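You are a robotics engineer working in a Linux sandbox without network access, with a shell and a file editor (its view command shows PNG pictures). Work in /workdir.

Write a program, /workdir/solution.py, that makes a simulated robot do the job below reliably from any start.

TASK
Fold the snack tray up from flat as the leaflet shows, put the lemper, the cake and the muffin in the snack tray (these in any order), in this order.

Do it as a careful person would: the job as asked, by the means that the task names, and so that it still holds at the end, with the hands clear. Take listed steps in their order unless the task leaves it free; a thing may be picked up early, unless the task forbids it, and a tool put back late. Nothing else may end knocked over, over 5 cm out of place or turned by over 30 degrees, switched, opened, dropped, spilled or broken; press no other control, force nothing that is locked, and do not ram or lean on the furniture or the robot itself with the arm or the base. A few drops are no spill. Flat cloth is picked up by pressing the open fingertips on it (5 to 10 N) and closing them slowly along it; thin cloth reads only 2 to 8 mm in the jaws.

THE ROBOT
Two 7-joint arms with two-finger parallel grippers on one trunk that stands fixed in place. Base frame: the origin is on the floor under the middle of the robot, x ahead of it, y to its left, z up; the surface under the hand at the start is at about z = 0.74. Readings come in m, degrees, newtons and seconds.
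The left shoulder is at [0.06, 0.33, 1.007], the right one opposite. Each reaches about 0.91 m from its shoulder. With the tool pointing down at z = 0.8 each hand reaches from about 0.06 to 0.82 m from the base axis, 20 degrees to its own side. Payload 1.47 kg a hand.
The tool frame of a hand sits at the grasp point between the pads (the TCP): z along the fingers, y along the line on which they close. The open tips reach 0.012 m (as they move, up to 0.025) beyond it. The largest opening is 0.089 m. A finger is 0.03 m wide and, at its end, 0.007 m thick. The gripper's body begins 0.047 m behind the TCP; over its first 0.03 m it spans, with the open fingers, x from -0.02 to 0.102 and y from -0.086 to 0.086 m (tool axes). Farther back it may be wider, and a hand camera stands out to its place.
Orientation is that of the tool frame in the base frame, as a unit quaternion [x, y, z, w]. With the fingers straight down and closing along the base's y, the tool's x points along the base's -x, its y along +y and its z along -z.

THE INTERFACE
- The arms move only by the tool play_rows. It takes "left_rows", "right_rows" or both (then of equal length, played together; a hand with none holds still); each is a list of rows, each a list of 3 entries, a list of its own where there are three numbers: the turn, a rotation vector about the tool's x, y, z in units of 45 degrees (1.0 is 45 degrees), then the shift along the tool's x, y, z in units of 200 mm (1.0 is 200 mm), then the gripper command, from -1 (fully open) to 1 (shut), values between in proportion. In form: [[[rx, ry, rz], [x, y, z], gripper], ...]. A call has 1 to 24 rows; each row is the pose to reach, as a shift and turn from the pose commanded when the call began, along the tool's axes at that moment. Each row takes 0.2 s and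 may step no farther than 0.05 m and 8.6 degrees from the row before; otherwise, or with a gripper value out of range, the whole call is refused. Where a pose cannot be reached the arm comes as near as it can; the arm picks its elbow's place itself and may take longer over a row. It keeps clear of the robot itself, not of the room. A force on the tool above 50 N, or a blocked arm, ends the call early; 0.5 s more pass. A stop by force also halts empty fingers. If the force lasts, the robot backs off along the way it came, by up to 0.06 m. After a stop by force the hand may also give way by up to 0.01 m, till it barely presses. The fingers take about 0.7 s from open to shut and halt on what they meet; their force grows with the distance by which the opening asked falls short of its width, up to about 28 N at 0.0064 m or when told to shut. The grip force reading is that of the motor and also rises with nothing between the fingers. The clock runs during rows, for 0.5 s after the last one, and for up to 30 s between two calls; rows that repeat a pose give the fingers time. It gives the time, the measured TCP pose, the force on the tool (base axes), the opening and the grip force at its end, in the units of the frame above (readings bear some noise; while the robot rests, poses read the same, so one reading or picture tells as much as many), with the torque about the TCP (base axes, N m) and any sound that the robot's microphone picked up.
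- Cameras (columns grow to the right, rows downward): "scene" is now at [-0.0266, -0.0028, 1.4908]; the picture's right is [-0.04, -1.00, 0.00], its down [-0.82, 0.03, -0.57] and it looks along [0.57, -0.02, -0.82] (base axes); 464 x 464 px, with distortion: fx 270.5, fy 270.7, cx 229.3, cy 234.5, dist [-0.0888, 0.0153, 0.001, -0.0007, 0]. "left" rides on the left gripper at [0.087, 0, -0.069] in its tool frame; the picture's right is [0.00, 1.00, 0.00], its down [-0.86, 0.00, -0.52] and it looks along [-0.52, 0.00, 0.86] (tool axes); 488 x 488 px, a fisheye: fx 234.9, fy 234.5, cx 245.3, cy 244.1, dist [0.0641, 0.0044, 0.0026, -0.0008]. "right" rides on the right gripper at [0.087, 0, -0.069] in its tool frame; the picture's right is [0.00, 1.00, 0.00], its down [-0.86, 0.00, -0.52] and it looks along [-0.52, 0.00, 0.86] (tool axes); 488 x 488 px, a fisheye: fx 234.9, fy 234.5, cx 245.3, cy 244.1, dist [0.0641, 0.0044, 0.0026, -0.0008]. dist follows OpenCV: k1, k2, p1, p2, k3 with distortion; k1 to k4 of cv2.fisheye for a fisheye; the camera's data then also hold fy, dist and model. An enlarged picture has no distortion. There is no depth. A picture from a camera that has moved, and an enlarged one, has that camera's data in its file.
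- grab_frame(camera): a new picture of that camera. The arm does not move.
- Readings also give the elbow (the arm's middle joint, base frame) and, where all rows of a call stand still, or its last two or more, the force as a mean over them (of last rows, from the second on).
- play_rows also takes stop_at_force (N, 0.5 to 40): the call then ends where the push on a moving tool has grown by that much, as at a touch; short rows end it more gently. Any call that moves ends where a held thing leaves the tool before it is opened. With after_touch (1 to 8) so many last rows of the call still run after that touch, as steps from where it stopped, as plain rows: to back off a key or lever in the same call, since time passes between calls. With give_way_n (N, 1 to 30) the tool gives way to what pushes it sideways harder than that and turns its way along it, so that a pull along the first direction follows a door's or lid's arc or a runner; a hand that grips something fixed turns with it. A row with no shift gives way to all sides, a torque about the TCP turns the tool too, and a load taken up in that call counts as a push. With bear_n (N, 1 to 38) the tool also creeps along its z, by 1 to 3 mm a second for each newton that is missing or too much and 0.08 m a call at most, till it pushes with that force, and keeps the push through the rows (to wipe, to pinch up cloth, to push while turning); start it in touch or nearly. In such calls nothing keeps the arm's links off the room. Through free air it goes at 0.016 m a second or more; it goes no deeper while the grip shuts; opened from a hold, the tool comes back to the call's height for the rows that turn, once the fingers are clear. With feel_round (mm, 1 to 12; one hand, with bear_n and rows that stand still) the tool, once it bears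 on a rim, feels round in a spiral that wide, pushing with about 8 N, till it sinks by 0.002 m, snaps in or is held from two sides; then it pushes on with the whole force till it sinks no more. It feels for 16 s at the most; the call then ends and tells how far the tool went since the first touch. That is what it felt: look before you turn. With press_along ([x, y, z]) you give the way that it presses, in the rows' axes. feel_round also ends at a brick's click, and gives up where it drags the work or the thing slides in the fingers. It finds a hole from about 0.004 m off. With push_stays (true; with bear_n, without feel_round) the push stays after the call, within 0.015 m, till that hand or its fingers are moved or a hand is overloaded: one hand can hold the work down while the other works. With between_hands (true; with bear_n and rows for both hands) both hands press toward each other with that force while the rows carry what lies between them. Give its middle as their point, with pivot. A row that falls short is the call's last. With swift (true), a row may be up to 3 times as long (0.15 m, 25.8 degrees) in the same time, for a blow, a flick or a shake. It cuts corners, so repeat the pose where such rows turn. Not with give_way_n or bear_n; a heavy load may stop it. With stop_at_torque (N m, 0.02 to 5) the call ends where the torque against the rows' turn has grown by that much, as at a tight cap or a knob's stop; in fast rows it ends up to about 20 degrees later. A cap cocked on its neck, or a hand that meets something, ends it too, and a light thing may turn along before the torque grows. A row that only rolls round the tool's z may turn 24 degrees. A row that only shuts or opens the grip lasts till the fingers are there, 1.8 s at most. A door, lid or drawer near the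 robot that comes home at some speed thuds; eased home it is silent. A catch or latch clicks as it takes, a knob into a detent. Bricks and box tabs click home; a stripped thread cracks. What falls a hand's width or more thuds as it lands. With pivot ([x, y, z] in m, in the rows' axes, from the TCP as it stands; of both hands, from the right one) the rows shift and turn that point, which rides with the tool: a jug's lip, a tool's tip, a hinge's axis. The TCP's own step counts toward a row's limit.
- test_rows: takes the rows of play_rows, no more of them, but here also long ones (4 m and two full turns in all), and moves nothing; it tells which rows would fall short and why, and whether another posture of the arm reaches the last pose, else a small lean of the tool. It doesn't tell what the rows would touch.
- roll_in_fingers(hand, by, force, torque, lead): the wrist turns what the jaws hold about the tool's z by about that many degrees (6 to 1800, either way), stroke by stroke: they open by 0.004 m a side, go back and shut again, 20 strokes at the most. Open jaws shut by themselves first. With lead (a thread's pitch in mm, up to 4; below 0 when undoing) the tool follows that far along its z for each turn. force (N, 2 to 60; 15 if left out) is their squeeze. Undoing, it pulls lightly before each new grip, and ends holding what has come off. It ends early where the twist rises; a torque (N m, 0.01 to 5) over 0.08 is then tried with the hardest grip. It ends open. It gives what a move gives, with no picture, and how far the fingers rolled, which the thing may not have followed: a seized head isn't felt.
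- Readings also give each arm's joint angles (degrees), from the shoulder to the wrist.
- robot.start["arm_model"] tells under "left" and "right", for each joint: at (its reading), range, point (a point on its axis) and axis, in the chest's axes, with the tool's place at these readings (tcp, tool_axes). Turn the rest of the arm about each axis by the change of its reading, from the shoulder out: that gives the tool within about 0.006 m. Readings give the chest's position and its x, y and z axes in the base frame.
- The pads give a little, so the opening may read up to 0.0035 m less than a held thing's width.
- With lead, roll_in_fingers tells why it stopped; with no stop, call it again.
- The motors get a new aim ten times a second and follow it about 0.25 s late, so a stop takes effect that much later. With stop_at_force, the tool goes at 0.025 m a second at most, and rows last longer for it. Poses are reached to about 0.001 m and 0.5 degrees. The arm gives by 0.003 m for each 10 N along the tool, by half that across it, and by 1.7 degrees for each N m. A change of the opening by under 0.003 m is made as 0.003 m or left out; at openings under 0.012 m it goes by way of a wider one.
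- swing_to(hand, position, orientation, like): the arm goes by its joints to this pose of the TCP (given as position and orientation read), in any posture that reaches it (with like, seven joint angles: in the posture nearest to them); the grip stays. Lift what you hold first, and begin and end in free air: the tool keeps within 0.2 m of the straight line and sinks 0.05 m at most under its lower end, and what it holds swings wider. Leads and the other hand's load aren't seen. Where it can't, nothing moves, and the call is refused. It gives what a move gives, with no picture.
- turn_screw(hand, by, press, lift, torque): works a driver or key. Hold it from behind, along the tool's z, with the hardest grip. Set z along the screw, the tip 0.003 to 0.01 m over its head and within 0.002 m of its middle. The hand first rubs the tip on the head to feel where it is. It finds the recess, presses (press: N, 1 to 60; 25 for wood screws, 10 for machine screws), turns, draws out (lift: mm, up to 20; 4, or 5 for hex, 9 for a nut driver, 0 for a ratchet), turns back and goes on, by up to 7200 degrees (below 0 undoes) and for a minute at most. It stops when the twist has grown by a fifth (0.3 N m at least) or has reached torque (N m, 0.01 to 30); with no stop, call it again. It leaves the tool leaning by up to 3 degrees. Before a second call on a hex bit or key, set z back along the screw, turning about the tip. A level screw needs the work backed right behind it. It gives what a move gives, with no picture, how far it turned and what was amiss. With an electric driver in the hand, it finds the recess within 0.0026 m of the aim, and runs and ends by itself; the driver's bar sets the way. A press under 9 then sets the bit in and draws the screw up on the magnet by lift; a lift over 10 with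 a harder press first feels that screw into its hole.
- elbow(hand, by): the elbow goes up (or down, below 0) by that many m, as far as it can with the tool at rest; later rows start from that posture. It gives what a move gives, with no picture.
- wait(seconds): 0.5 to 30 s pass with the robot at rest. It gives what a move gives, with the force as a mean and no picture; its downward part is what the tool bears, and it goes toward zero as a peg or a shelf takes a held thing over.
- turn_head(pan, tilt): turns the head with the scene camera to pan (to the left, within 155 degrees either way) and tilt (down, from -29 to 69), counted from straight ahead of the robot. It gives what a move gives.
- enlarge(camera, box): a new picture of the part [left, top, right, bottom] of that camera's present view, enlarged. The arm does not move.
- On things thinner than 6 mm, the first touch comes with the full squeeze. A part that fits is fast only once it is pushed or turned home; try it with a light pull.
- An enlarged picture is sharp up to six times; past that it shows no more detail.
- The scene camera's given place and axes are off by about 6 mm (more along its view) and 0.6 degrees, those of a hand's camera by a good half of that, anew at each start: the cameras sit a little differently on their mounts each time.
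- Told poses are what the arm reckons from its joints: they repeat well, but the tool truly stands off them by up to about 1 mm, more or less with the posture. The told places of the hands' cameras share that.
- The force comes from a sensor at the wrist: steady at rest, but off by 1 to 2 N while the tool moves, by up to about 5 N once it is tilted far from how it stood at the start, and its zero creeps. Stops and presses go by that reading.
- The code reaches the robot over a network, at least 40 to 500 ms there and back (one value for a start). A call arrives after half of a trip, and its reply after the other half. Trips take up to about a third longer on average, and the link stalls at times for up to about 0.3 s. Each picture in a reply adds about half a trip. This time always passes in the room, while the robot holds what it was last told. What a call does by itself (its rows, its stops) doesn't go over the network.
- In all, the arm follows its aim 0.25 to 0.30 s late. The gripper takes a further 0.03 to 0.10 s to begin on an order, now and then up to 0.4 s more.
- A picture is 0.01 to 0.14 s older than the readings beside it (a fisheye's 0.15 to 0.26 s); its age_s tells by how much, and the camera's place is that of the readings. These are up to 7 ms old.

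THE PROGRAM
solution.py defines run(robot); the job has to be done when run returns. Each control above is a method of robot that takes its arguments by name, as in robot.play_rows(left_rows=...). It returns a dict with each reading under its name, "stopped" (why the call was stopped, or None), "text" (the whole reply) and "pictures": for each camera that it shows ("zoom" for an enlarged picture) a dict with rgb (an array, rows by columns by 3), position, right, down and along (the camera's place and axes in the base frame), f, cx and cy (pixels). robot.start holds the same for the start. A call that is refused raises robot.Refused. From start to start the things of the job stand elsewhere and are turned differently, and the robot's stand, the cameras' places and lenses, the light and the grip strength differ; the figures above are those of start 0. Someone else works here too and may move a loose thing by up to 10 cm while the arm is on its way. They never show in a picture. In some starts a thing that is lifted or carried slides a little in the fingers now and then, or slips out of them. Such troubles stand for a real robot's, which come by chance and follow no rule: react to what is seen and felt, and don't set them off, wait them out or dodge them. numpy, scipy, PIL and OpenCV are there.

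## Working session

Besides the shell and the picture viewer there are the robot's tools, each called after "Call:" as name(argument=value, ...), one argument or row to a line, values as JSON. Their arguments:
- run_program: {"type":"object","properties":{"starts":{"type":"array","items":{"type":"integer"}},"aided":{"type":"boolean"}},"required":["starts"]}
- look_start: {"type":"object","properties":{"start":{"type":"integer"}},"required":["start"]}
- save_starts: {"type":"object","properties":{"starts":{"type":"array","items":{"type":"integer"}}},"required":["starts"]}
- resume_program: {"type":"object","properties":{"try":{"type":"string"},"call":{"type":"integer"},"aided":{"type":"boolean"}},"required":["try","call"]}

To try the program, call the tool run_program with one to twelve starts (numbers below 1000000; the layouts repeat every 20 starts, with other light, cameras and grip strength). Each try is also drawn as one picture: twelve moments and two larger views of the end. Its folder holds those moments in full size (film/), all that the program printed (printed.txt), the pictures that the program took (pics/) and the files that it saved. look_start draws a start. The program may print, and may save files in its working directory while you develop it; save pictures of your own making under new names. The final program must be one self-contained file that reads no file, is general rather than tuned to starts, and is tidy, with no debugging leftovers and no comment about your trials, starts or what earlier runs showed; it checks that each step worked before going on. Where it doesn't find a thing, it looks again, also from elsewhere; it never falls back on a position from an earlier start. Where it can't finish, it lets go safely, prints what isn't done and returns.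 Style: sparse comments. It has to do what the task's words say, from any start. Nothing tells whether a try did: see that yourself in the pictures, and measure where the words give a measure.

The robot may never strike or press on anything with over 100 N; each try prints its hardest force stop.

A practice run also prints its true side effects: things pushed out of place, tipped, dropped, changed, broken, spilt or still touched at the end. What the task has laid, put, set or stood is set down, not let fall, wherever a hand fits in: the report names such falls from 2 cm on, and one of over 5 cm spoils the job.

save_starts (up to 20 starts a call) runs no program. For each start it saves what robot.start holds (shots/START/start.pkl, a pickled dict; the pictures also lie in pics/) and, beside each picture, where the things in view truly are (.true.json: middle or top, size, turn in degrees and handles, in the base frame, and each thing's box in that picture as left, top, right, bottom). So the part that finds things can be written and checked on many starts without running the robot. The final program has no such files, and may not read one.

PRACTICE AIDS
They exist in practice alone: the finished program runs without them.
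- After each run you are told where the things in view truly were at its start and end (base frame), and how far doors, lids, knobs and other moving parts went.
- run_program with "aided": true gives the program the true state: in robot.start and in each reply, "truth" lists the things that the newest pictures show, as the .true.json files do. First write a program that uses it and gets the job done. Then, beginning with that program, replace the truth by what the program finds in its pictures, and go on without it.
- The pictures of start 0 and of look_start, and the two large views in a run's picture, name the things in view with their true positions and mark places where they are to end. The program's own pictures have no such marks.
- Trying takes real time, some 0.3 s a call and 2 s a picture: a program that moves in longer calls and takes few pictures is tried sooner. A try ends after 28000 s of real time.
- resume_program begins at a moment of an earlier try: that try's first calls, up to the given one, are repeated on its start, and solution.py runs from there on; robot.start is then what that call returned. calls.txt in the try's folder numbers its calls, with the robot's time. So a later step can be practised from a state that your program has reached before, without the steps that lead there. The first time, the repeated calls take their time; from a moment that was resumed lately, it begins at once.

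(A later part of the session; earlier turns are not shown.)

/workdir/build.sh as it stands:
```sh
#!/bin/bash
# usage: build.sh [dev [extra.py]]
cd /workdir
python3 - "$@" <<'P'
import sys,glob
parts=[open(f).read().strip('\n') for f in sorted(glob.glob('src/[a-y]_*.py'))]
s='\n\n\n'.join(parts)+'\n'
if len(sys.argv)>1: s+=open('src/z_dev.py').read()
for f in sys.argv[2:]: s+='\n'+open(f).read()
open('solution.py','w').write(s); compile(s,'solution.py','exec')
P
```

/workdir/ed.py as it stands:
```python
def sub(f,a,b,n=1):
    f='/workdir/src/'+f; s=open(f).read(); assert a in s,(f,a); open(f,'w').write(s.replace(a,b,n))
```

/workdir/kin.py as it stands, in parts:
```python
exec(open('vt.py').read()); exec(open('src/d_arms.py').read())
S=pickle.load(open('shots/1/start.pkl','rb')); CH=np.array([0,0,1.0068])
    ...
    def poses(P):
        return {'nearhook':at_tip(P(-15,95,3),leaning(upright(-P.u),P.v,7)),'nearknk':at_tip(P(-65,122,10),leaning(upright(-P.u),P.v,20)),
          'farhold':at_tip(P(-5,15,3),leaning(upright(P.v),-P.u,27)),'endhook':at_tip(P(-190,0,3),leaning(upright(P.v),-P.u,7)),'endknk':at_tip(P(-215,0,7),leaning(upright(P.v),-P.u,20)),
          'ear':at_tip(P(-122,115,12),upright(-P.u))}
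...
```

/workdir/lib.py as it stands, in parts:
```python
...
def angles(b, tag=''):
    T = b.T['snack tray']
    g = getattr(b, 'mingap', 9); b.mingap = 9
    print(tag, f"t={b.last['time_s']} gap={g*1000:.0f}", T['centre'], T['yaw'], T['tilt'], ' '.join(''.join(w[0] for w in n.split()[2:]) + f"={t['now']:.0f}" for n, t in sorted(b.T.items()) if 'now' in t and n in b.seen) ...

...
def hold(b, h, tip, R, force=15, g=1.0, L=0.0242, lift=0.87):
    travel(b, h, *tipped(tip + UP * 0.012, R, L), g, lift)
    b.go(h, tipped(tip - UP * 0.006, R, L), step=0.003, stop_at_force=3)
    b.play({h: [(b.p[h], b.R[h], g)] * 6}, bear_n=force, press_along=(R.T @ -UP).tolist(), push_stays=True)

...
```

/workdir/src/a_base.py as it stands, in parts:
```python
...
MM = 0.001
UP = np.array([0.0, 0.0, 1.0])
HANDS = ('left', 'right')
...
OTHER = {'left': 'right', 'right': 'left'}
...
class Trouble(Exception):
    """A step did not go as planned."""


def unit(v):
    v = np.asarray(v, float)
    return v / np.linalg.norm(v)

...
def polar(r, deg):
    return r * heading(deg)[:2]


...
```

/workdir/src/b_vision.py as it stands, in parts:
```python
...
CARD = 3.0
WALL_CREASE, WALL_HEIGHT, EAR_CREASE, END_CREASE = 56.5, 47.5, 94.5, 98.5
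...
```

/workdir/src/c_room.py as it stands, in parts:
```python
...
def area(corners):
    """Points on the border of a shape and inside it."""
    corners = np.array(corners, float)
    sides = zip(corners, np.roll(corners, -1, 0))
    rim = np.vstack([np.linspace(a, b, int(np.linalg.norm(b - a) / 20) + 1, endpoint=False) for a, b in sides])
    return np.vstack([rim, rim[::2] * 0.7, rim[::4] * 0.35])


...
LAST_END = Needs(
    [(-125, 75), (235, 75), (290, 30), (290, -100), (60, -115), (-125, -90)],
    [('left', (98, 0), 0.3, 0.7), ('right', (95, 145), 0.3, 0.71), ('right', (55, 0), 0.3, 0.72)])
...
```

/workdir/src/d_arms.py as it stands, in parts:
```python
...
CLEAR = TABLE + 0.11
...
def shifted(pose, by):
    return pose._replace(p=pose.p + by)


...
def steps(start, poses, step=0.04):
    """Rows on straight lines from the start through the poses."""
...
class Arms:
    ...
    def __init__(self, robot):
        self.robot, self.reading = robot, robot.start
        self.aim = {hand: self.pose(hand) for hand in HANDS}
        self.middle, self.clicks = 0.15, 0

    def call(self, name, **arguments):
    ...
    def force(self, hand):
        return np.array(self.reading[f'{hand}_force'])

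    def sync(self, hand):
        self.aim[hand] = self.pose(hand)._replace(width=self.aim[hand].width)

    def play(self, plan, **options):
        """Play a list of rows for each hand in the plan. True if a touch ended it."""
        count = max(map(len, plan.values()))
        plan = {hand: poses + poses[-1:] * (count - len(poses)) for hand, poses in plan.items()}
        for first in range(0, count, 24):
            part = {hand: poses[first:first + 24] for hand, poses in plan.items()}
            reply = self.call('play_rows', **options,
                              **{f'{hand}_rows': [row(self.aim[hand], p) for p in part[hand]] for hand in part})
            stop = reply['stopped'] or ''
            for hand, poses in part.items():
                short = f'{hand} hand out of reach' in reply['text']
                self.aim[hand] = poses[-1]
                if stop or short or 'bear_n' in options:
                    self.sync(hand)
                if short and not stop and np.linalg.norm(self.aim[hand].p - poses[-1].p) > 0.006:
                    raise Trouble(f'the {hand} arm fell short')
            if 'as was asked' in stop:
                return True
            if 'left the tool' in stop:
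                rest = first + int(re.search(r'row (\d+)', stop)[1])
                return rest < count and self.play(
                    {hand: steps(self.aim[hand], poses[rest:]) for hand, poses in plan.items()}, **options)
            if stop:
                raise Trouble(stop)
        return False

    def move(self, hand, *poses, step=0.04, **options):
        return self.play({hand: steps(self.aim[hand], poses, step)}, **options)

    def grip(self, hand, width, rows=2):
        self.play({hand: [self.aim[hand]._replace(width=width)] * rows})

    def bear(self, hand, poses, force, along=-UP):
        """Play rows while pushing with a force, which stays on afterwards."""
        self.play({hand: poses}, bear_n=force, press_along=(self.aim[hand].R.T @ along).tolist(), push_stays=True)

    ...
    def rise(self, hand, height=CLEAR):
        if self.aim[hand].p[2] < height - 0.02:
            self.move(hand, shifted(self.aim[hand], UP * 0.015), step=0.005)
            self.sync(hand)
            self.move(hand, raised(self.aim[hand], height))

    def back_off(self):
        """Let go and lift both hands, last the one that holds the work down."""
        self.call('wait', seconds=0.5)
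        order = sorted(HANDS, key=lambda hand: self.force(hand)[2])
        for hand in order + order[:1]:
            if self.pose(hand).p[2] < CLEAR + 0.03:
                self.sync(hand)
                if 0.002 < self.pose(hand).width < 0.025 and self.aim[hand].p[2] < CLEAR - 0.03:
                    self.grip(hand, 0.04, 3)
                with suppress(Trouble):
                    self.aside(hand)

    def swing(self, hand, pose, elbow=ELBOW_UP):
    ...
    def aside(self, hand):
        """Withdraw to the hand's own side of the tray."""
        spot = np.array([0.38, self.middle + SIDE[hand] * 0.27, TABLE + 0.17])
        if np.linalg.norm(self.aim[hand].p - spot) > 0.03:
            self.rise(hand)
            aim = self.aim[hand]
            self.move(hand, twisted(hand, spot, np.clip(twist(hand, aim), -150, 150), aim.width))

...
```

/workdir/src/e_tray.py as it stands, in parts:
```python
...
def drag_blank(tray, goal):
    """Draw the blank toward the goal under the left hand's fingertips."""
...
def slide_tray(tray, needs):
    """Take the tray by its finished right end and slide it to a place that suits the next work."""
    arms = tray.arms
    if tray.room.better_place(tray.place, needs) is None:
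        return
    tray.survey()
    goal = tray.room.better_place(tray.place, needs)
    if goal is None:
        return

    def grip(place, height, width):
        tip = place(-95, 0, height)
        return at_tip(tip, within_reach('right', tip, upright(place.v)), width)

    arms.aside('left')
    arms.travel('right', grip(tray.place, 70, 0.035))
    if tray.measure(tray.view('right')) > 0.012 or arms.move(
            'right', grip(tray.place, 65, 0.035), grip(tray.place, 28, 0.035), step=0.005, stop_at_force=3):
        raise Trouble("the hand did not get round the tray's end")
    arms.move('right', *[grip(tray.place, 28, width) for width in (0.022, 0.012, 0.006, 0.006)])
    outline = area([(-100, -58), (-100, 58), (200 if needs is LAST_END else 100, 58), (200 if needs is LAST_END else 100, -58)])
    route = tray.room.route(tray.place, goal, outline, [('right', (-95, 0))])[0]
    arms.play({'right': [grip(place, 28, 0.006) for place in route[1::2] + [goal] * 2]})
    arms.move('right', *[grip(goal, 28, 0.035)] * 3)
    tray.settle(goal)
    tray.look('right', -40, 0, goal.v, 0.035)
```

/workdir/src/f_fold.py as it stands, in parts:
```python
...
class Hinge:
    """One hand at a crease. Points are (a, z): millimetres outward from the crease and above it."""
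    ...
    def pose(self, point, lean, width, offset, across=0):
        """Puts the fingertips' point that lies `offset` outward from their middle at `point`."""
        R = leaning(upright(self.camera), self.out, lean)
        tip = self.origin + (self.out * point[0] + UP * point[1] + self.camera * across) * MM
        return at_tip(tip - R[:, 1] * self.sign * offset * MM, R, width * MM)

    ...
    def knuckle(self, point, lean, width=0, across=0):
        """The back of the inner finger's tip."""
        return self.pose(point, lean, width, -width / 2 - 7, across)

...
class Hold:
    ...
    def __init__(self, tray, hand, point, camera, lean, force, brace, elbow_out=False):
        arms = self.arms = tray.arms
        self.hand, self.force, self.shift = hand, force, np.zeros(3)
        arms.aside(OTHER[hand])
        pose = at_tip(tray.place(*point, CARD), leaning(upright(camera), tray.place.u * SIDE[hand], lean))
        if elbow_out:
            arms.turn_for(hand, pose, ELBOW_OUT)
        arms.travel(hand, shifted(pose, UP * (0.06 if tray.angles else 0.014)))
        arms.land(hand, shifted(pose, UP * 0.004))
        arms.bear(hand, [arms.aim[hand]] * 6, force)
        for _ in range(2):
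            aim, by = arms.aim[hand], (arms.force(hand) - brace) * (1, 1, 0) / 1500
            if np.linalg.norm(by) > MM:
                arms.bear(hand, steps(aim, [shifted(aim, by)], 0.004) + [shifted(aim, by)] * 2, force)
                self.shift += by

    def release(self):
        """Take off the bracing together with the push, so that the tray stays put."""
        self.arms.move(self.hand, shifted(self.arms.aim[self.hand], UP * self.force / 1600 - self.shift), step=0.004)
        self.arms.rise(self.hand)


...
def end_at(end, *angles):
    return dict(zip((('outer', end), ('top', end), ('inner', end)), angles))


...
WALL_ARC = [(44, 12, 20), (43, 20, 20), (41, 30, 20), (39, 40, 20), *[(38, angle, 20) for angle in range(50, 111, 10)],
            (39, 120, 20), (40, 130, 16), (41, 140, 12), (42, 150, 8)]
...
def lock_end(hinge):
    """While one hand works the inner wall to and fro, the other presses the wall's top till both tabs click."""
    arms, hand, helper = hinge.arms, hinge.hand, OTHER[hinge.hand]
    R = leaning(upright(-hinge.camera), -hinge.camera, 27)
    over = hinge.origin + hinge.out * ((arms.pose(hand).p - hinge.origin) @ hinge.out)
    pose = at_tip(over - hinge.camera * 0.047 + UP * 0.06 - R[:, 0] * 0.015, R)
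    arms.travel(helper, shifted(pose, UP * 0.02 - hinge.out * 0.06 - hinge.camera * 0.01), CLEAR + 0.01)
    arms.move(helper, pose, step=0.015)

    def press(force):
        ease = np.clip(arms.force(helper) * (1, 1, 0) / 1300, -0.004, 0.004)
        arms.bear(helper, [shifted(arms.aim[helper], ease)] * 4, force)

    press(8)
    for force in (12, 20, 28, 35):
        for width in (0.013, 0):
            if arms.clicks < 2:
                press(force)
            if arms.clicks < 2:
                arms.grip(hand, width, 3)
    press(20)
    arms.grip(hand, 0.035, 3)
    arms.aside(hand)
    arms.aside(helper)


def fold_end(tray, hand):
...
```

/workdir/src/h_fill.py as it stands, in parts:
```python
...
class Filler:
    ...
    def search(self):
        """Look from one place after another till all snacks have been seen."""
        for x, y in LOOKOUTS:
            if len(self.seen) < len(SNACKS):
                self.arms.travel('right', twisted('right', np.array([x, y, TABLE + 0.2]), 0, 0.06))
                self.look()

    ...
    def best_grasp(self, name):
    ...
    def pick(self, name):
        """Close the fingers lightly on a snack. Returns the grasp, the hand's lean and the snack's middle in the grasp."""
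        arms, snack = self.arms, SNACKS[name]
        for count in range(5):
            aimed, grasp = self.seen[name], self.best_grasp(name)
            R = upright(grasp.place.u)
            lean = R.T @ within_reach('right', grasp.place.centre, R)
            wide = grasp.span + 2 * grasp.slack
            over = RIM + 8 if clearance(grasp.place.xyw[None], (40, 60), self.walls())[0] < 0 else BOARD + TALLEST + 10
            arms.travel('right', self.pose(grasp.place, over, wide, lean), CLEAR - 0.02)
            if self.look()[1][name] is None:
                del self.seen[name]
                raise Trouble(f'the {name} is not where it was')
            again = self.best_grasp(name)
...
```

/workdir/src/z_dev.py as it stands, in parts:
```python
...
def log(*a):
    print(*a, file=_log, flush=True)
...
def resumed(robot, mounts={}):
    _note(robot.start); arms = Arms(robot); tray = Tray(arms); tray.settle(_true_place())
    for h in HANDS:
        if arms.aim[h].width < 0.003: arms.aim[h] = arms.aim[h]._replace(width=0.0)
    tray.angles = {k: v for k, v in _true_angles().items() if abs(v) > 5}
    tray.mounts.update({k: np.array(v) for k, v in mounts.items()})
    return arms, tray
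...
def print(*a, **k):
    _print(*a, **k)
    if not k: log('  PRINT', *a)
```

```bash
cd /workdir && n=$(grep -n "PRINT" runs/062_start27/trace.txt | head -1 | cut -d: -f1); sed -n "$((n-12)),$((n+2))p" runs/062_start27/trace.txt | sed -E 's/ tilt 0//; s/\[ +/[/g; s/ +\]/]/g; s/  +/ /g; s/, /,/g; s/work.fold_//; s/ L [-0-9\/]+ [-0-9\/]+ R [-0-9\/]+ [-0-9\/]+//; s/OTHER \[[^]]*\]/O/' | cut -c1-250; for r in runs/062_*; do echo $r; grep -h "release" $r/trace.txt | grep -v rise | sed -E 's/.*(F\[[^]]*\]) q.*\| (\[[^]]*\]).*/\1 \2/' | tr '\n' ' '; echo; done | head -8
```

```text
#62 114.3 wall.lift_edge.bear R [-14. 85.1 2.7] w37.9 g8.1 F[-16.0,-3.3,4.8] q[42,24,14,123,-21,31,160] | [0.444 0.094 91.] W -0/0 O F[9.2,0.0,31.5] q[15,17,9,137,62,25,-33]
#63 116.1 wall.lift_edge.bear R [-14.1 85.3 4.4] w37.7 g7.5 F[-15.6,3.7,-1.2] q[42,24,13,124,-22,30,161] | [0.444 0.094 91.] W 2/0 O F[9.2,-0.3,31.3] q[15,17,9,137,62,25,-33]
#64 117.9 wall.lift_edge.bear R [-14.1 84.9 6.3] w37.7 g7.8 F[-16.1,-1.8,-1.3] q[42,24,13,124,-21,31,161] | [0.444 0.094 91.] W 4/0 O F[9.1,0.0,31.4] q[15,17,9,137,62,25,-33]
#65 119.7 wall.lift_edge.bear R [-14.2 84.1 11.1] w37.7 g7.7 F[-15.1,1.5,-1.8] q[42,23,13,124,-21,31,160] | [0.444 0.094 91.] W 10/0 O F[9.3,-0.1,31.5] q[15,17,9,137,62,25,-33]
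#66 121.5 wall.lift_edge.bear R [-14.4 83.4 14.7] w37.7 g7.8 F[-15.9,-1.9,-2.2] q[42,22,13,124,-20,32,160] | [0.444 0.094 91.] W 14/0 O F[9.3,-0.2,31.3] q[15,17,9,137,62,25,-33]
#67 123.2 wall.lift_edge.bear R [-14.1 80.5 23.5] w37.9 g8.3 F[-16.6,-1.9,0.2] q[43,21,12,124,-22,31,162] | [0.444 0.094 91.] W 24/0 O F[9.4,-0.1,31.1] q[15,17,9,137,62,25,-33]
#68 125.0 wall.lift_edge.bear R [-14.4 75. 33.2] w37.9 g8.1 F[-16.1,-0.3,4.1] q[44,20,11,125,-24,32,164] | [0.444 0.094 91.] W 37/0 O F[9.3,-0.2,31.3] q[15,17,9,137,62,25,-33]
#69 126.8 wall.lift_edge.bear R [-13.9 66.5 43.1] w37.7 g7.3 F[-14.8,-2.1,8.7] q[45,19,10,125,-27,32,166] | [0.444 0.094 91.] W 52/0 O F[9.4,0.0,31.3] q[15,17,9,137,62,25,-33]
#70 129.8 wall.lift_edge R [-19. 92.7 30.8] w34.8 g0.1 F[-0.6,-0.6,-0.5] q[48,17,9,129,-30,29,172] | [0.444 0.094 91.] W 23/0 O F[8.5,0.0,32.1] q[15,17,9,137,62,25,-33]
#71 131.4 wall R [-64.6 121.7 39.6] w0.0 g22.6 F[-0.3,0.0,-1.1] q[100,9,-42,143,-30,21,175] | [0.444 0.094 91.] W 23/0 O F[8.9,-0.1,31.6] q[15,17,9,137,62,25,-33]
#72 133.0 wall R [-64.9 117.7 9.4] w0.0 g22.3 F[-0.8,0.0,-0.5] q[101,17,-42,144,-24,14,172] | [0.444 0.094 91.] W 23/0 O F[8.5,0.2,32.3] q[15,17,9,137,62,25,-33]
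#73 134.3 wall R [-63.8 111. 8.1] w0.0 g22.5 F[-0.6,-0.4,-0.9] q[99,18,-42,143,-23,14,170] | [0.445 0.093 91.] W 24/0 STOP row 3 (left hand): the force on the tool passed its limit at 50 
 PRINT Trouble with the near wall: stopped in row 3 (left hand): the force on the tool passed its limit at 50 N (the readings are from after the stop); the commanded pose is now the measured one.
#75 137.0 work.back_off.aside.rise R [-64.3 110.9 23.4] w0.0 g22.3 F[-0.8,-0.4,-0.7] q[105,16,-48,143,-20,16,167] | [0.445 0.093 91.] W 24/0
#76 138.2 work.back_off.aside.rise R [-63.7 111.3 86.7] w0.0 g22.4 F[-0.6,-0.3,-0.7] q[118,2,-61,141,-31,30,172] | [0.445 0.093 91.] W 24/0
runs/062_start20
F[-1.7, 2.1, 7.4] [ 0.466  0.085 92.   ] F[1.1, -0.3, 2.2] [ 0.466  0.086 92.   ] F[-0.2, 0.3, 5.2] [ 0.468  0.087 92.   ] F[0.2, 0.1, 0.1] [ 0.468  0.087 92.   ] F[0.4, -0.1, 0.1] [ 0.47   0.086 92.   ] F[1.0, 1.4, 3.2] [ 0.47   0.089 92.   ] 
runs/062_start21
F[-0.2, 0.5, 0.3] [ 0.394  0.246 98.   ] F[0.9, 1.5, 6.9] [ 0.397  0.25  98.   ] F[0.7, 0.5, 8.1] [ 0.398  0.251 98.   ] F[0.0, -0.1, 0.3] [ 0.395  0.25  98.   ] F[0.0, 0.1, 0.3] [ 0.396  0.248 98.   ] 
runs/062_start22
F[0.2, -0.4, 0.0] [ 0.41   0.292 89.   ] F[1.5, 1.9, 10.0] [ 0.413  0.297 89.   ] F[-0.9, -3.0, 11.7] [ 0.413  0.297 89.   ] F[0.1, -0.2, 0.0] [ 0.411  0.296 89.   ] F[0.2, -0.3, -0.1] [ 0.412  0.295 89.   ] F[0.3, 1.8, 5.2] [ 0.422  0.209 99.   ] 
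runs/062_start23
F[-0.6, 0.5, 2.5] [ 0.455  0.204 98.   ] F[0.7, 0.2, 6.7] [ 0.458  0.206 98.   ] F[-1.5, -2.5, 10.0] [ 0.459  0.207 98.   ] F[0.5, -0.8, -0.2] [ 0.459  0.207 98.   ] F[0.3, -0.5, -0.4] [ 0.459  0.206 98.   ] F[0.6, 0.1, 3.9] [ 0.438  0.168 96.   ] 
```

```bash
cd /workdir && sed -n 70,75p runs/062_start27/calls.txt | cut -c1-200; cat > e.py <<'E'
def run(robot):
    arms,tray=resumed(robot)
    def el(r): log('  ',r['time_s'],r['stopped'],r['left_force'],r['left_moment'],r['left_position'],r['left_gripper_width'],r['left_joint angles'],r['left_elbow'],r['right_force'],r['right_elbow'])
    el(robot.start)
    for _ in range(4): el(arms.call('wait',seconds=0.5))
    p=tray.place
    hinge=Hinge(arms,'right',p(-65,WALL_CREASE,CARD/2),p.v,-p.u)
    rows=steps(arms.aim['right'],[hinge.knuckle(polar(r,a),l) for r,a,l in WALL_ARC],0.007)
    for k in range(0,12):
        try: arms.play({'right':rows[k:k+1]})
        except Trouble as e: print(e); log(arms.reading['text']); break
        el(arms.reading)
E
./build.sh dev e.py
```

```text
70 129.8 s play_rows
71 131.4 s play_rows
72 133.0 s play_rows
73 134.3 s play_rows
74 135.6 s wait
75 137.0 s play_rows
```

Call:
resume_program(
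  try="062_start27",
  call=72,
  aided=true,
)

```text
start 27: the program ran to its end; ended at 151 s after 16 calls; force stops 0; side effects: st box is still touched; st box front is still touched; picture: runs/063_start27/film.png
truly, at the start (base frame, m): snack tray middle [0.459, 0.085, 0.741], turned -104.0 degrees; lemper middle [0.451, -0.269, 0.766], turned -9.0 degrees; snack tray inside top [0.463, 0.084, 0.743], turned -104.0 degrees; cake middle [0.529, -0.278, 0.765], turned -94.0 degrees; muffin middle [0.605, -0.286, 0.767], turned -97.0 degrees; snack tray front wall middle [0.381, 0.105, 0.741], turned to -0.0 degrees (shut 90.0, open 0.0); snack tray left outer wall middle [0.489, 0.204, 0.741], turned to 0.0 degrees (shut 90.0, open 0.0); snack tray back wall middle [0.538, 0.066, 0.741], turned to -0.0 degrees (shut 90.0, open 0.0); snack tray left front ear middle [0.412, 0.221, 0.741], turned to -0.0 degrees (shut 90.0, open 0.0); snack tray left wall top middle [0.496, 0.231, 0.741], turned to -0.0 degrees (shut 90.0, open 0.0); snack tray left back ear middle [0.565, 0.182, 0.741], turned to 0.0 degrees (shut 90.0, open 0.0); snack tray right outer wall middle [0.429, -0.033, 0.741], turned to 0.0 degrees (shut 90.0, open 0.0); snack tray left inner wall middle [0.503, 0.257, 0.741], turned to -0.0 degrees (shut 90.0, open 0.0); snack tray right front ear middle [0.353, -0.011, 0.741], turned to 0.0 degrees (shut 90.0, open 0.0); snack tray right back ear middle [0.507, -0.05, 0.741], turned to -0.0 degrees (shut 90.0, open 0.0); snack tray right wall top middle [0.423, -0.06, 0.741], turned to -0.0 degrees (shut 90.0, open 0.0)
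truly, at the end (base frame, m): snack tray middle [0.444, 0.094, 0.741], turned -89.0 degrees; lemper middle [0.451, -0.269, 0.766], turned -9.0 degrees; snack tray inside top [0.448, 0.094, 0.743], turned -89.0 degrees; cake middle [0.529, -0.278, 0.765], turned -94.0 degrees; muffin middle [0.605, -0.286, 0.767], turned -97.0 degrees; snack tray right front ear middle [0.389, -0.027, 0.764], turned to 0.0 degrees (shut 90.0, open 0.0); snack tray back wall middle [0.524, 0.096, 0.742], turned to 0.0 degrees (shut 90.0, open 0.0); snack tray front wall middle [0.386, 0.093, 0.766], turned to 86.9 degrees (shut 90.0, open 0.0); snack tray left outer wall middle [0.441, 0.217, 0.742], turned to 0.0 degrees (shut 90.0, open 0.0); snack tray right outer wall middle [0.446, -0.028, 0.742], turned to 0.0 degrees (shut 90.0, open 0.0); snack tray left back ear middle [0.52, 0.215, 0.742], turned to 0.0 degrees (shut 90.0, open 0.0); snack tray left front ear middle [0.383, 0.212, 0.764], turned to 0.0 degrees (shut 90.0, open 0.0); snack tray right wall top middle [0.447, -0.056, 0.742], turned to 0.0 degrees (shut 90.0, open 0.0); snack tray left wall top middle [0.44, 0.244, 0.742], turned to -0.0 degrees (shut 90.0, open 0.0); snack tray right inner wall middle [0.448, -0.082, 0.742], turned to -0.0 degrees (shut 90.0, open 0.0); snack tray right back ear middle [0.526, -0.023, 0.742], turned to 0.0 degrees (shut 90.0, open 0.0)
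truly, parts that move: snack tray front wall turns from 90 (shut) to 0 (open) degrees: -0 at the start, -0 to 86.9 on the way, 86.9 at the end; snack tray left outer wall turns from 90 (shut) to 0 (open) degrees: 0 at the start, 0 to 0 on the way, 0 at the end; snack tray back wall turns from 90 (shut) to 0 (open) degrees: -0 at the start, -0 to -0 on the way, 0 at the end; snack tray left front ear turns from 90 (shut) to 0 (open) degrees: -0 at the start, -0 to -0 on the way, 0 at the end; snack tray left wall top turns from 90 (shut) to 0 (open) degrees: -0 at the start, -0 to -0 on the way, -0 at the end; snack tray left back ear turns from 90 (shut) to 0 (open) degrees: 0 at the start, 0 to 0 on the way, 0 at the end; snack tray right outer wall turns from 90 (shut) to 0 (open) degrees: 0 at the start, 0 to 0 on the way, 0 at the end; snack tray left inner wall turns from 90 (shut) to 0 (open) degrees: -0 at the start, -0 to -0 on the way, -0 at the end
```

```bash
cd /workdir && grep -v "^#" runs/063_start27/trace.txt | cut -c1-260
```

```text
   133.0 None [8.5, 0.2, 32.3] [-0.33, 0.13, 0.02] [0.4588, 0.1109, 0.7653] 0.0 [14.8, 16.8, 9.0, 137.2, 62.2, 25.0, -32.7] [0.1878, 0.2878, 1.2729] [-0.8, 0.0, -0.5] [0.0719, -0.2041, 1.2761]
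   134.3 None [8.5, 0.1, 32.1] [-0.32, 0.12, 0.09] [0.4587, 0.1109, 0.7653] 0.0 [14.8, 16.8, 9.0, 137.2, 62.1, 25.0, -32.7] [0.1878, 0.2878, 1.2729] [-0.6, -0.3, -0.5] [0.0721, -0.2029, 1.276]
   135.6 None [8.5, 0.1, 32.0] [-0.32, 0.12, 0.07] [0.4587, 0.1109, 0.7653] 0.0 [14.8, 16.8, 9.0, 137.2, 62.1, 25.1, -32.7] [0.1878, 0.2878, 1.2729] [-0.8, -0.3, -0.8] [0.0721, -0.2029, 1.276]
   136.8 None [8.5, 0.1, 32.0] [-0.33, 0.12, 0.07] [0.4587, 0.1109, 0.7653] 0.0 [14.8, 16.8, 9.0, 137.2, 62.1, 25.1, -32.7] [0.1878, 0.2878, 1.2729] [-0.9, -0.4, -0.6] [0.0721, -0.2029, 1.276]
   138.2 None [8.5, 0.0, 32.1] [-0.3, 0.13, 0.08] [0.4587, 0.1109, 0.7653] 0.0 [14.8, 16.8, 9.0, 137.2, 62.1, 25.1, -32.7] [0.1878, 0.2878, 1.2729] [-0.5, -0.5, -0.8] [0.0721, -0.2029, 1.276]
   139.3 None [8.4, 0.1, 31.8] [-0.32, 0.11, 0.08] [0.4586, 0.1109, 0.7653] 0.0 [14.8, 16.8, 9.0, 137.2, 62.1, 25.1, -32.7] [0.1878, 0.2878, 1.2729] [-0.7, -0.6, -0.6] [0.0749, -0.2009, 1.2751]
   140.3 None [8.7, 0.2, 31.9] [-0.31, 0.12, 0.07] [0.4586, 0.1109, 0.7653] 0.0 [14.8, 16.8, 9.0, 137.2, 62.1, 25.0, -32.7] [0.1878, 0.2878, 1.2729] [-10.2, -2.1, 2.8] [0.0709, -0.1968, 1.273]
   141.4 None [8.5, 0.2, 32.1] [-0.31, 0.14, 0.06] [0.4586, 0.1109, 0.7653] 0.0 [14.8, 16.8, 9.0, 137.2, 62.2, 25.0, -32.7] [0.1878, 0.2878, 1.2729] [-8.4, -2.2, 1.7] [0.0721, -0.2019, 1.2751]
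   142.4 None [8.9, 0.2, 31.5] [-0.33, 0.12, 0.09] [0.4586, 0.1109, 0.7653] 0.0 [14.8, 16.8, 9.0, 137.2, 62.1, 25.0, -32.7] [0.1878, 0.2878, 1.2729] [-10.2, -2.4, 3.2] [0.0699, -0.202, 1.2761]
   143.4 None [8.8, 0.1, 31.6] [-0.32, 0.11, 0.09] [0.4586, 0.1109, 0.7653] 0.0 [14.8, 16.8, 9.0, 137.2, 62.2, 25.0, -32.7] [0.1878, 0.2878, 1.2729] [-11.7, -3.1, 3.9] [0.0649, -0.2008, 1.2751]
   144.4 None [8.9, 0.0, 31.4] [-0.31, 0.11, 0.07] [0.4586, 0.1109, 0.7653] 0.0 [14.8, 16.8, 9.0, 137.2, 62.2, 25.0, -32.7] [0.1878, 0.2878, 1.2729] [-13.7, -3.4, 6.5] [0.0651, -0.202, 1.276]
   145.4 None [8.9, 0.1, 31.6] [-0.32, 0.13, 0.07] [0.4586, 0.1109, 0.7653] 0.0 [14.8, 16.8, 9.0, 137.2, 62.2, 25.0, -32.7] [0.1878, 0.2878, 1.2729] [-12.5, -3.3, 6.2] [0.0659, -0.2039, 1.277]
   146.4 None [8.9, 0.2, 31.6] [-0.33, 0.13, 0.08] [0.4586, 0.1109, 0.7653] 0.0 [14.8, 16.8, 9.0, 137.2, 62.2, 25.0, -32.7] [0.1878, 0.2878, 1.2729] [-12.0, -4.7, 8.1] [0.0681, -0.2058, 1.2769]
   147.4 None [8.7, 0.1, 31.7] [-0.31, 0.12, 0.09] [0.4586, 0.1109, 0.7653] 0.0 [14.8, 16.8, 9.0, 137.2, 62.2, 25.0, -32.7] [0.1878, 0.2878, 1.2729] [-9.4, -3.9, 7.8] [0.0699, -0.2059, 1.278]
   148.4 None [8.9, 0.1, 31.4] [-0.32, 0.12, 0.09] [0.4586, 0.1109, 0.7653] 0.0 [14.8, 16.8, 9.0, 137.2, 62.1, 25.0, -32.7] [0.1878, 0.2878, 1.2729] [-8.5, -2.8, 6.0] [0.0728, -0.206, 1.2769]
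   149.4 None [8.7, 0.1, 31.8] [-0.32, 0.14, 0.09] [0.4586, 0.1109, 0.7653] 0.0 [14.8, 16.8, 9.0, 137.2, 62.1, 25.0, -32.7] [0.1878, 0.2878, 1.2729] [-6.3, -2.8, 5.4] [0.0749, -0.205, 1.2769]
   150.4 None [8.5, 0.1, 31.9] [-0.3, 0.12, 0.08] [0.4586, 0.1109, 0.7653] 0.0 [14.8, 16.8, 9.0, 137.2, 62.1, 25.0, -32.7] [0.1878, 0.2878, 1.2729] [-6.2, -2.8, 6.6] [0.077, -0.2041, 1.2762]
```

```bash
cd /workdir && f() { grep -A40 -m1 "$2.*roll_end" runs/$1/trace.txt | grep "roll_end\|close_on\|lock_end" | sed -E 's/ tilt 0//; s/\[ +/[/g; s/ +\]/]/g; s/  +/ /g; s/, /,/g; s/work.(last_end.)?fold_end//; s/W [0-9]+\/[0-9]+ //; s/ OTHER.*\]//; s/ q\[[^]]*\]//; s/\| \[[^]]*\]//; s/L [0-9]+\/[0-9]+ -?0\/-?0\/-?0 //' | cut -c1-150; }; f 062_start26 work.fold_end; echo; f 062_start28 last_end
```

```text
#193 397.4 .roll_end R [-216.8 2.5 29.3] w0.0 g22.6 F[0.6,1.1,0.0]  R 81/79 -0/2/13
#194 399.5 .roll_end R [-213.2 1.5 6.4] w0.0 g22.8 F[0.6,0.5,0.3]  R 81/79 -0/2/13
#195 403.3 .roll_end R [-87.1 2.5 73.3] w0.0 g22.7 F[0.4,-0.2,2.7]  R 85/85 69/23/56
#196 404.7 .roll_end R [-93.5 6.9 69.4] w28.2 g0.0 F[0.5,0.6,2.5]  R 88/88 80/19/49
#197 406.3 .roll_end R [-100.5 17. 60.7] w56.3 g0.1 F[1.8,0.7,1.7]  R 89/89 88/20/49
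#198 407.8 .roll_end R [-96.6 26.2 55.4] w56.3 g1.1 F[2.2,0.4,2.8]  R 90/90 90/23/54
#199 409.2 .roll_end R [-95.3 31.7 49.] w56.3 g0.3 F[2.4,0.6,2.8]  R 90/90 90/26/64
#200 411.0 .roll_end R [-86.3 33. 40.7] w32.3 g1.0 F[-0.6,0.3,1.7]  R 89/89 86/22/97
#201 413.8 .roll_end R [-83.9 32.7 6.1] w32.0 g1.1 F[-0.3,1.3,0.0]  R 89/89 89/20/126
#202 416.2 .close_on_wall R [-93.4 33.1 4.2] w13.4 g8.7 F[-0.1,5.7,-6.7]  R 90/90 90/48/125
#203 417.9 .close_on_wall R [-95.6 32. 7.3] w9.3 g26.4 F[-2.4,-1.2,-0.3]  R 90/90 91/58/122
#207 425.1 .lock_end.travel.turn_for.aside L [269.7 60.8 145.5] w0.0 g22.5 F[0.5,-0.3,0.1]  R 90/90 90/59/120
#208 428.1 .lock_end.travel.turn_for.swing L [270.4 60.9 145.6] w0.0 g22.4 F[0.6,-0.1,0.1]  R 90/90 90/59/120
#209 431.1 .lock_end.travel L [-36.1 -43.4 88.9] w0.0 g22.4 F[0.5,0.3,-0.2]  R 90/90 90/59/120
#210 432.9 .lock_end L [-95.7 -33.3 69.1] w0.0 g22.9 F[0.8,0.4,-0.3]  R 90/90 90/59/120
#211 434.5 .lock_end.press.bear L [-95.1 -34.2 60.1] w0.0 g23.1 F[-2.0,0.3,8.7]  R 90/90 90/59/120
#212 436.1 .lock_end.press.bear L [-95.3 -34.2 59.9] w0.0 g23.0 F[-0.4,0.6,12.1]  R 90/90 90/60/120
#213 437.6 .lock_end.grip R [-94.6 32.7 7.3] w13.1 g0.9 F[0.0,1.3,-0.3]  R 89/89 90/71/106
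#214 439.2 .lock_end.press.bear L [-95.3 -34.6 59.] w0.0 g22.4 F[-0.1,-0.7,12.1]  R 89/89 90/71/106
#215 440.7 .lock_end.grip R [-95.5 33.5 7.3] w9.3 g28.2 F[0.5,1.7,-0.1]  R 90/90 90/70/110
#216 442.3 .lock_end.press.bear L [-96.1 -33.8 59.] w0.0 g22.5 F[-3.1,0.7,19.6]  R 90/90 90/70/110
#217 443.9 .lock_end.grip R [-94.6 32.7 7.5] w13.1 g0.0 F[0.8,0.5,0.2]  R 90/90 90/80/99 HEARD click,click
#218 445.4 .lock_end.press.bear L [-94.4 -34.4 57.8] w0.0 g22.0 F[-0.4,1.0,20.0]  R 90/90 90/80/99
#219 447.0 .lock_end.grip R [-95. 33.8 8.1] w35.2 g0.0 F[0.5,0.4,0.2]  R 90/90 90/80/99
#220 448.4 .lock_end.aside.rise R [-94.7 33.4 23.5] w35.2 g0.2 F[0.8,0.5,-0.1]  R 90/90 90/81/99
#221 449.7 .lock_end.aside.rise R [-95.1 34. 85.5] w35.2 g0.1 F[0.5,0.6,0.1]  R 90/90 90/82/99
#222 452.3 .lock_end.aside R [-267.9 69.9 145.] w35.2 g0.1 F[0.4,0.4,0.1]  R 90/90 90/82/99
#223 453.7 .lock_end.aside.rise L [-94.8 -33.1 62.9] w0.0 g22.9 F[0.8,0.3,-0.3]  R 90/90 90/80/99
#224 454.7 .lock_end.aside.rise L [-94.4 -33. 87.4] w0.0 g22.4 F[0.6,0.5,-0.5]  R 90/90 90/80/99
#225 457.4 .lock_end.aside L [266.8 62.4 145.6] w0.0 g22.6 F[0.6,0.0,0.1]  R 90/90 90/80/99

#272 560.0 .roll_end L [217.4 -0.1 28.7] w0.0 g22.7 F[0.3,1.3,-0.4]  L 81/81 -0/12/-0 R 90/90 89/86/93
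#273 561.4 .roll_end L [212.9 -0.8 6.4] w0.0 g23.0 F[0.4,1.3,0.2]  L 81/81 -0/12/-0 R 90/90 89/86/93
#274 565.2 .roll_end L [87. -0.7 72.8] w0.0 g22.4 F[-0.8,2.0,1.5]  L 81/87 66/67/11 R 90/90 89/86/93
#275 566.6 .roll_end L [93.5 -5.9 69.2] w28.1 g0.2 F[-0.5,1.4,1.7]  L 81/88 74/64/8 R 90/90 89/86/93
#276 568.2 .roll_end L [100. -15.8 60.6] w55.9 g0.1 F[-0.6,1.4,1.7]  L 88/88 80/65/9 R 90/90 89/86/93
#277 569.8 .roll_end L [97.3 -25.9 54.5] w55.9 g0.6 F[-0.4,1.4,1.3]  L 88/89 82/73/9 R 90/90 89/86/93
#278 571.2 .roll_end L [95.5 -32.1 47.7] w55.9 g0.0 F[-1.4,1.2,1.8]  L 88/89 82/84/9 R 90/90 89/86/93
#279 573.6 .roll_end L [85.8 -32.4 41.4] w32.4 g2.0 F[1.6,1.9,-0.4]  L 88/89 86/91/17 R 90/90 89/86/93 STOP row 5 (left hand): the held thing left the
#280 576.4 .roll_end L [84.4 -32. 8.3] w31.6 g0.1 F[0.1,1.3,3.4]  L 89/89 89/99/53 R 90/90 89/86/93
#281 578.9 .close_on_wall L [95. -31.6 8.4] w13.9 g0.0 F[0.0,0.9,-0.2]  L 90/90 90/78/101 R 90/90 89/86/93 STOP row 6 (left hand): the held thing left
#282 580.1 .close_on_wall L [95.3 -31.5 8.5] w9.2 g28.0 F[-0.3,0.7,1.8]  L 90/90 90/80/101 R 90/90 89/86/93
#286 586.4 .lock_end.travel.turn_for.aside R [-271. 22.9 144.7] w0.0 g22.5 F[0.5,0.0,0.3]  L 90/90 90/80/101 R 90/90 89/86/93
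#287 592.1 .lock_end.travel.turn_for.swing R [-269.2 22.7 145.8] w0.0 g22.7 F[-0.1,0.4,0.5]  L 90/90 90/80/101 R 90/90 89/86/93
#288 595.6 .lock_end.travel R [33. 43.4 87.7] w0.0 g22.6 F[0.1,0.7,0.3]  L 90/90 90/80/101 R 90/90 89/86/93
#289 597.4 .lock_end R [93.3 33.9 68.] w0.0 g22.4 F[0.0,0.4,0.4]  L 90/90 90/80/101 R 90/90 89/86/93
#290 599.0 .lock_end.press.bear R [94.8 33.9 58.7] w0.0 g21.9 F[-1.4,-1.8,6.6]  L 90/90 90/80/100 R 90/90 89/86/93 HEARD click,click
#291 600.6 .lock_end.press.bear R [95.1 34. 58.3] w0.0 g21.9 F[-2.0,-4.7,20.4]  L 90/90 90/81/99 R 90/90 89/86/93
#292 602.2 .lock_end.grip L [94.7 -32. 8.8] w35.2 g0.1 F[0.0,0.9,-0.3]  tilt 3 L 90/90 89/88/91 R 90/90 89/86/93
#293 603.6 .lock_end.aside.rise L [94.6 -32. 23.2] w35.2 g0.1 F[0.2,1.1,-0.6]  tilt 2 L 90/90 89/89/90 R 90/90 89/86/93
#294 604.8 .lock_end.aside.rise L [93.9 -32.2 85.7] w35.2 g0.0 F[0.4,1.1,-0.5]  tilt 2 L 90/90 89/89/90 R 90/90 89/86/93
#295 607.3 .lock_end.aside L [267.5 -7.5 146.] w35.2 g0.1 F[0.1,1.0,-0.3]  tilt 2 L 90/90 89/90/90 R 90/90 89/86/93
#296 608.7 .lock_end.aside.rise R [93.6 34.1 58.4] w0.0 g22.5 F[0.1,0.4,0.2]  L 90/90 89/90/90 R 90/90 89/86/93
#297 609.8 .lock_end.aside.rise R [93.4 33.7 88.7] w0.0 g22.7 F[0.2,0.6,0.4]  L 90/90 89/90/90 R 90/90 89/86/93
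#298 612.7 .lock_end.aside R [-269.3 22.6 145.] w0.0 g22.4 F[0.5,0.1,0.2]  L 90/90 89/90/90 R 90/90 89/86/93
```

```bash
cd /workdir && cat > dist.py <<'E'
import sys,re,glob,numpy as np
for pre in sys.argv[1:]:
  for r in sorted(glob.glob(f'runs/{pre}_*')):
    out=[];last=None;food={}
    for l in open(r+'/trace.txt'):
        if not l.startswith('#'): continue
        n,t,ch=l.split()[:3]
        m=re.search(r'\| \[([^]]*)\]',l)
        if m:
            p=np.array(m[1].split(),float)
            if last is not None and (np.linalg.norm(p[:2]-last[:2])>0.012 or abs(p[2]-last[2])>4) and not re.search('shift_blank$|slide_tray$|drag_blank.bear',ch): out.append(f'{n} {ch} tray {last}->{p}')
            last=p
        for nm,v,y,ti in re.findall(r'(cak|lem|muf)\[([^]]*)\]y(-?\d+)t(\d+)',l):
            p=np.array(v.split(','),float)
            if nm in food and np.linalg.norm(p-food[nm])>6 and not re.search('carry|set_down|transfer$',ch): out.append(f'{n} {ch} {nm} {food[nm]}->{p} t{ti}')
            if int(ti)>8 and food.get(nm+'t',0)<=8: out.append(f'{n} {ch} {nm} tilt {ti}')
            food[nm]=p; food[nm+'t']=int(ti)
    print(r,*out[:8],sep='\n    ')
E
python3 dist.py 055 059 061 062 | cut -c1-170
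```

```text
runs/055_start1
runs/055_start10
runs/055_start14
runs/055_start19
runs/055_start2
    #335 work.fill._fill.fill.transfer.pick.travel cak [452. -50.  25.]->[433. -74.  25.] t0
runs/055_start5
    #336 work.fill._fill.fill.transfer.pick.travel cak [576. -75.  25.]->[599. -55.  25.] t0
runs/059_start0
runs/059_start19
runs/059_start3
    #319 work.fill._fill.fill.transfer.pick.travel cak [ 445. -166.   25.]->[ 471. -150.   25.] t0
runs/059_start4
    #343 work.fill._fill.fill.transfer.pick.travel lem [663. -93.  26.]->[ 624. -122.   26.] t0
runs/059_start6
runs/059_start7
runs/059_start8
runs/059_start9
runs/061_start11
runs/061_start12
runs/061_start13
runs/061_start15
runs/061_start16
runs/061_start17
runs/061_start18
runs/061_start19
runs/061_start8
runs/062_start20
runs/062_start21
    #286 work.back_off.aside tray [ 0.427  0.177 96.   ]->[  0.399   0.355 125.   ]
    #287 work.prepare.survey tray [  0.399   0.355 125.   ]->[  0.398   0.444 138.   ]
    #288 work.prepare.survey.swing tray [  0.398   0.444 138.   ]->[ 0.296  0.465 62.   ]
    #294 work.prepare.survey.look.travel.turn_for.aside tray [ 0.296  0.465 62.   ]->[0.298 0.2   4.   ]
    #295 work.prepare.survey.look.travel.turn_for.swing tray [0.298 0.2   4.   ]->[  0.356   0.256 128.   ]
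    #296 work.prepare.survey.look.travel tray [  0.356   0.256 128.   ]->[  0.402   0.    102.   ]
    #299 work.last_end.fold_end.__init__.aside tray [  0.402   0.    102.   ]->[  0.35    0.266 128.   ]
    #308 work.prepare.survey tray [  0.35    0.266 128.   ]->[0.267 0.542 6.   ]
runs/062_start22
runs/062_start23
runs/062_start24
runs/062_start25
runs/062_start26
runs/062_start27
runs/062_start28
runs/062_start29
runs/062_start30
runs/062_start34
```

```bash
cd /workdir && cat > p.py <<'E'
from ed import sub
sub('a_base.py','''    """A step did not go as planned."""
''','''    """A step did not go as planned."""


class Jolt(Trouble):
    """The force on a hand passed the robot's limit, which takes off every push."""
''')
sub('d_arms.py','''        self.middle, self.clicks = 0.15, 0
''','''        self.middle, self.clicks, self.hold = 0.15, 0, None
''')
sub('d_arms.py','''            if 'left the tool' in stop:
                rest = first + int(re.search(r'row (\\d+)', stop)[1])
                return rest < count and self.play(
                    {hand: steps(self.aim[hand], poses[rest:]) for hand, poses in plan.items()}, **options)
            if stop:
                raise Trouble(stop)
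''','''            renewed = self.hold and self.hold.hand not in plan and self.hold.renew()
            if 'left the tool' in stop or renewed and f'{self.hold.hand} hand' in stop:
                at = re.search(r'row (\\d+)', stop)
                rest = min(first + (int(at[1]) if at else 24), count) - 1
                return self.play({hand: steps(self.aim[hand], poses[rest:]) for hand, poses in plan.items()}, **options)
            if stop:
                raise (Jolt if 'passed its limit' in stop else Trouble)(stop)
''')
sub('d_arms.py','''        order = sorted(HANDS, key=lambda hand: self.force(hand)[2])
        for hand in order + order[:1]:
            if self.pose(hand).p[2] < CLEAR + 0.03:
                self.sync(hand)
                if 0.002 < self.pose(hand).width < 0.025 and self.aim[hand].p[2] < CLEAR - 0.03:
                    self.grip(hand, 0.04, 3)
                with suppress(Trouble):
                    self.aside(hand)
''','''        holder = self.hold.hand if self.hold else max(HANDS, key=lambda hand: self.force(hand)[2])
        for hand in (OTHER[holder], holder, OTHER[holder]):
            with suppress(Trouble):
                if hand == holder and self.hold:
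                    self.hold.release()
                if self.pose(hand).p[2] < CLEAR + 0.03:
                    self.sync(hand)
                    if 0.004 < self.pose(hand).width < 0.025 and self.aim[hand].p[2] < CLEAR - 0.03:
                        self.grip(hand, 0.04, 3)
                    self.aside(hand)
''')
sub('f_fold.py','''        self.hand, self.force, self.shift = hand, force, np.zeros(3)
''','''        self.hand, self.force, self.brace, self.presses, self.shift = hand, force, brace, 0, np.zeros(3)
''')
sub('f_fold.py','''        arms.bear(hand, [arms.aim[hand]] * 6, force)
        for _ in range(2):
            aim, by = arms.aim[hand], (arms.force(hand) - brace) * (1, 1, 0) / 1500
            if np.linalg.norm(by) > MM:
                arms.bear(hand, steps(aim, [shifted(aim, by)], 0.004) + [shifted(aim, by)] * 2, force)
                self.shift += by

    def release(self):
        """Take off the bracing together with the push, so that the tray stays put."""
        self.arms.move(self.hand, shifted(self.arms.aim[self.hand], UP * self.force / 1600 - self.shift), step=0.004)
        self.arms.rise(self.hand)
''','''        self.press()

    def press(self):
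        arms, hand = self.arms, self.hand
        arms.hold = None
        while not arms.hold:
            self.presses, self.shift = self.presses + 1, np.zeros(3)
            if self.presses > 6:
                raise Trouble('the tray could not be held down')
            with suppress(Jolt):
                arms.sync(hand)
                arms.bear(hand, [arms.aim[hand]] * 6, self.force)
                for _ in range(2):
                    aim, by = arms.aim[hand], (arms.force(hand) - self.brace) * (1, 1, 0) / 1500
                    if np.linalg.norm(by) > MM:
                        arms.bear(hand, steps(aim, [shifted(aim, by)], 0.004) + [shifted(aim, by)] * 2, self.force)
                        self.shift += by
                arms.hold = self

    def renew(self):
        """Press again if a jolt has taken the push off. True if so."""
        lapsed = self.arms.force(self.hand)[2] < self.force / 2 or 'passed its limit' in (self.arms.reading['stopped'] or '')
        if lapsed:
            self.press()
        return lapsed

    def release(self):
        """Take off the bracing together with the push, so that the tray stays put."""
        arms, hand = self.arms, self.hand
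        arms.hold = None
        arms.move(hand, shifted(arms.aim[hand], UP * self.force / 1600 - self.shift), step=0.004)
        arms.rise(hand)
''')
sub('f_fold.py','''        for width in (0.013, 0):
            if arms.clicks < 2:
                press(force)
            if arms.clicks < 2:
                arms.grip(hand, width, 3)
''','''        for width in (0.013, 0):
            with suppress(Jolt):
                if arms.clicks < 2:
                    press(force)
                if arms.clicks < 2:
                    arms.grip(hand, width, 3)
''')
sub('e_tray.py','''    outline = area([(-100, -58), (-100, 58), (200 if needs is LAST_END else 100, 58), (200 if needs is LAST_END else 100, -58)])
    route = tray.room.route(tray.place, goal, outline, [('right', (-95, 0))])[0]
''','''    length = 100 if ('outer', 1) in tray.angles else 200
    outline = area([(-100, -58), (-100, 58), (length, 58), (length, -58)])
    route = tray.room.route(tray.place, goal, outline, [('right', (-95, 0))])[0]
''')
sub('h_fill.py','''        for count in range(5):
            aimed, grasp = self.seen[name], self.best_grasp(name)
''','''        for _ in range(5):
            grasp = self.best_grasp(name)
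''')
E
python3 p.py && cat > e.py <<'E'
def run(robot):
    arms,tray=resumed(robot,{'left': [0]*6,'right': [0]*6}); tray.mounts.clear()
    tray.angles.update(end_at(-1,90,90,90))
    n=[0]; real=robot.play_rows
    # a real overload of the holder's push in the middle of close_on_wall
    _c=close_on_wall
    def cw(hinge):
        h=arms.hold.hand
        r=real(**{h+'_rows':[[[0,0,0],[0,0,0.03*k],1] for k in (1,2,3,4,5,5)]}); log('JOLT',r['stopped'],r[h+'_force'])
        _c(hinge)
    globals()['close_on_wall']=cw
    try: fold_end(tray,'left')
    except Trouble as e: print(e); arms.back_off()
E
./build.sh dev e.py; sed -n 243,247p runs/062_start21/calls.txt
```

```text
243 446.4 s play_rows
244 447.4 s wait
245 447.5 s grab_frame
246 449.7 s play_rows
247 451.9 s play_rows
```

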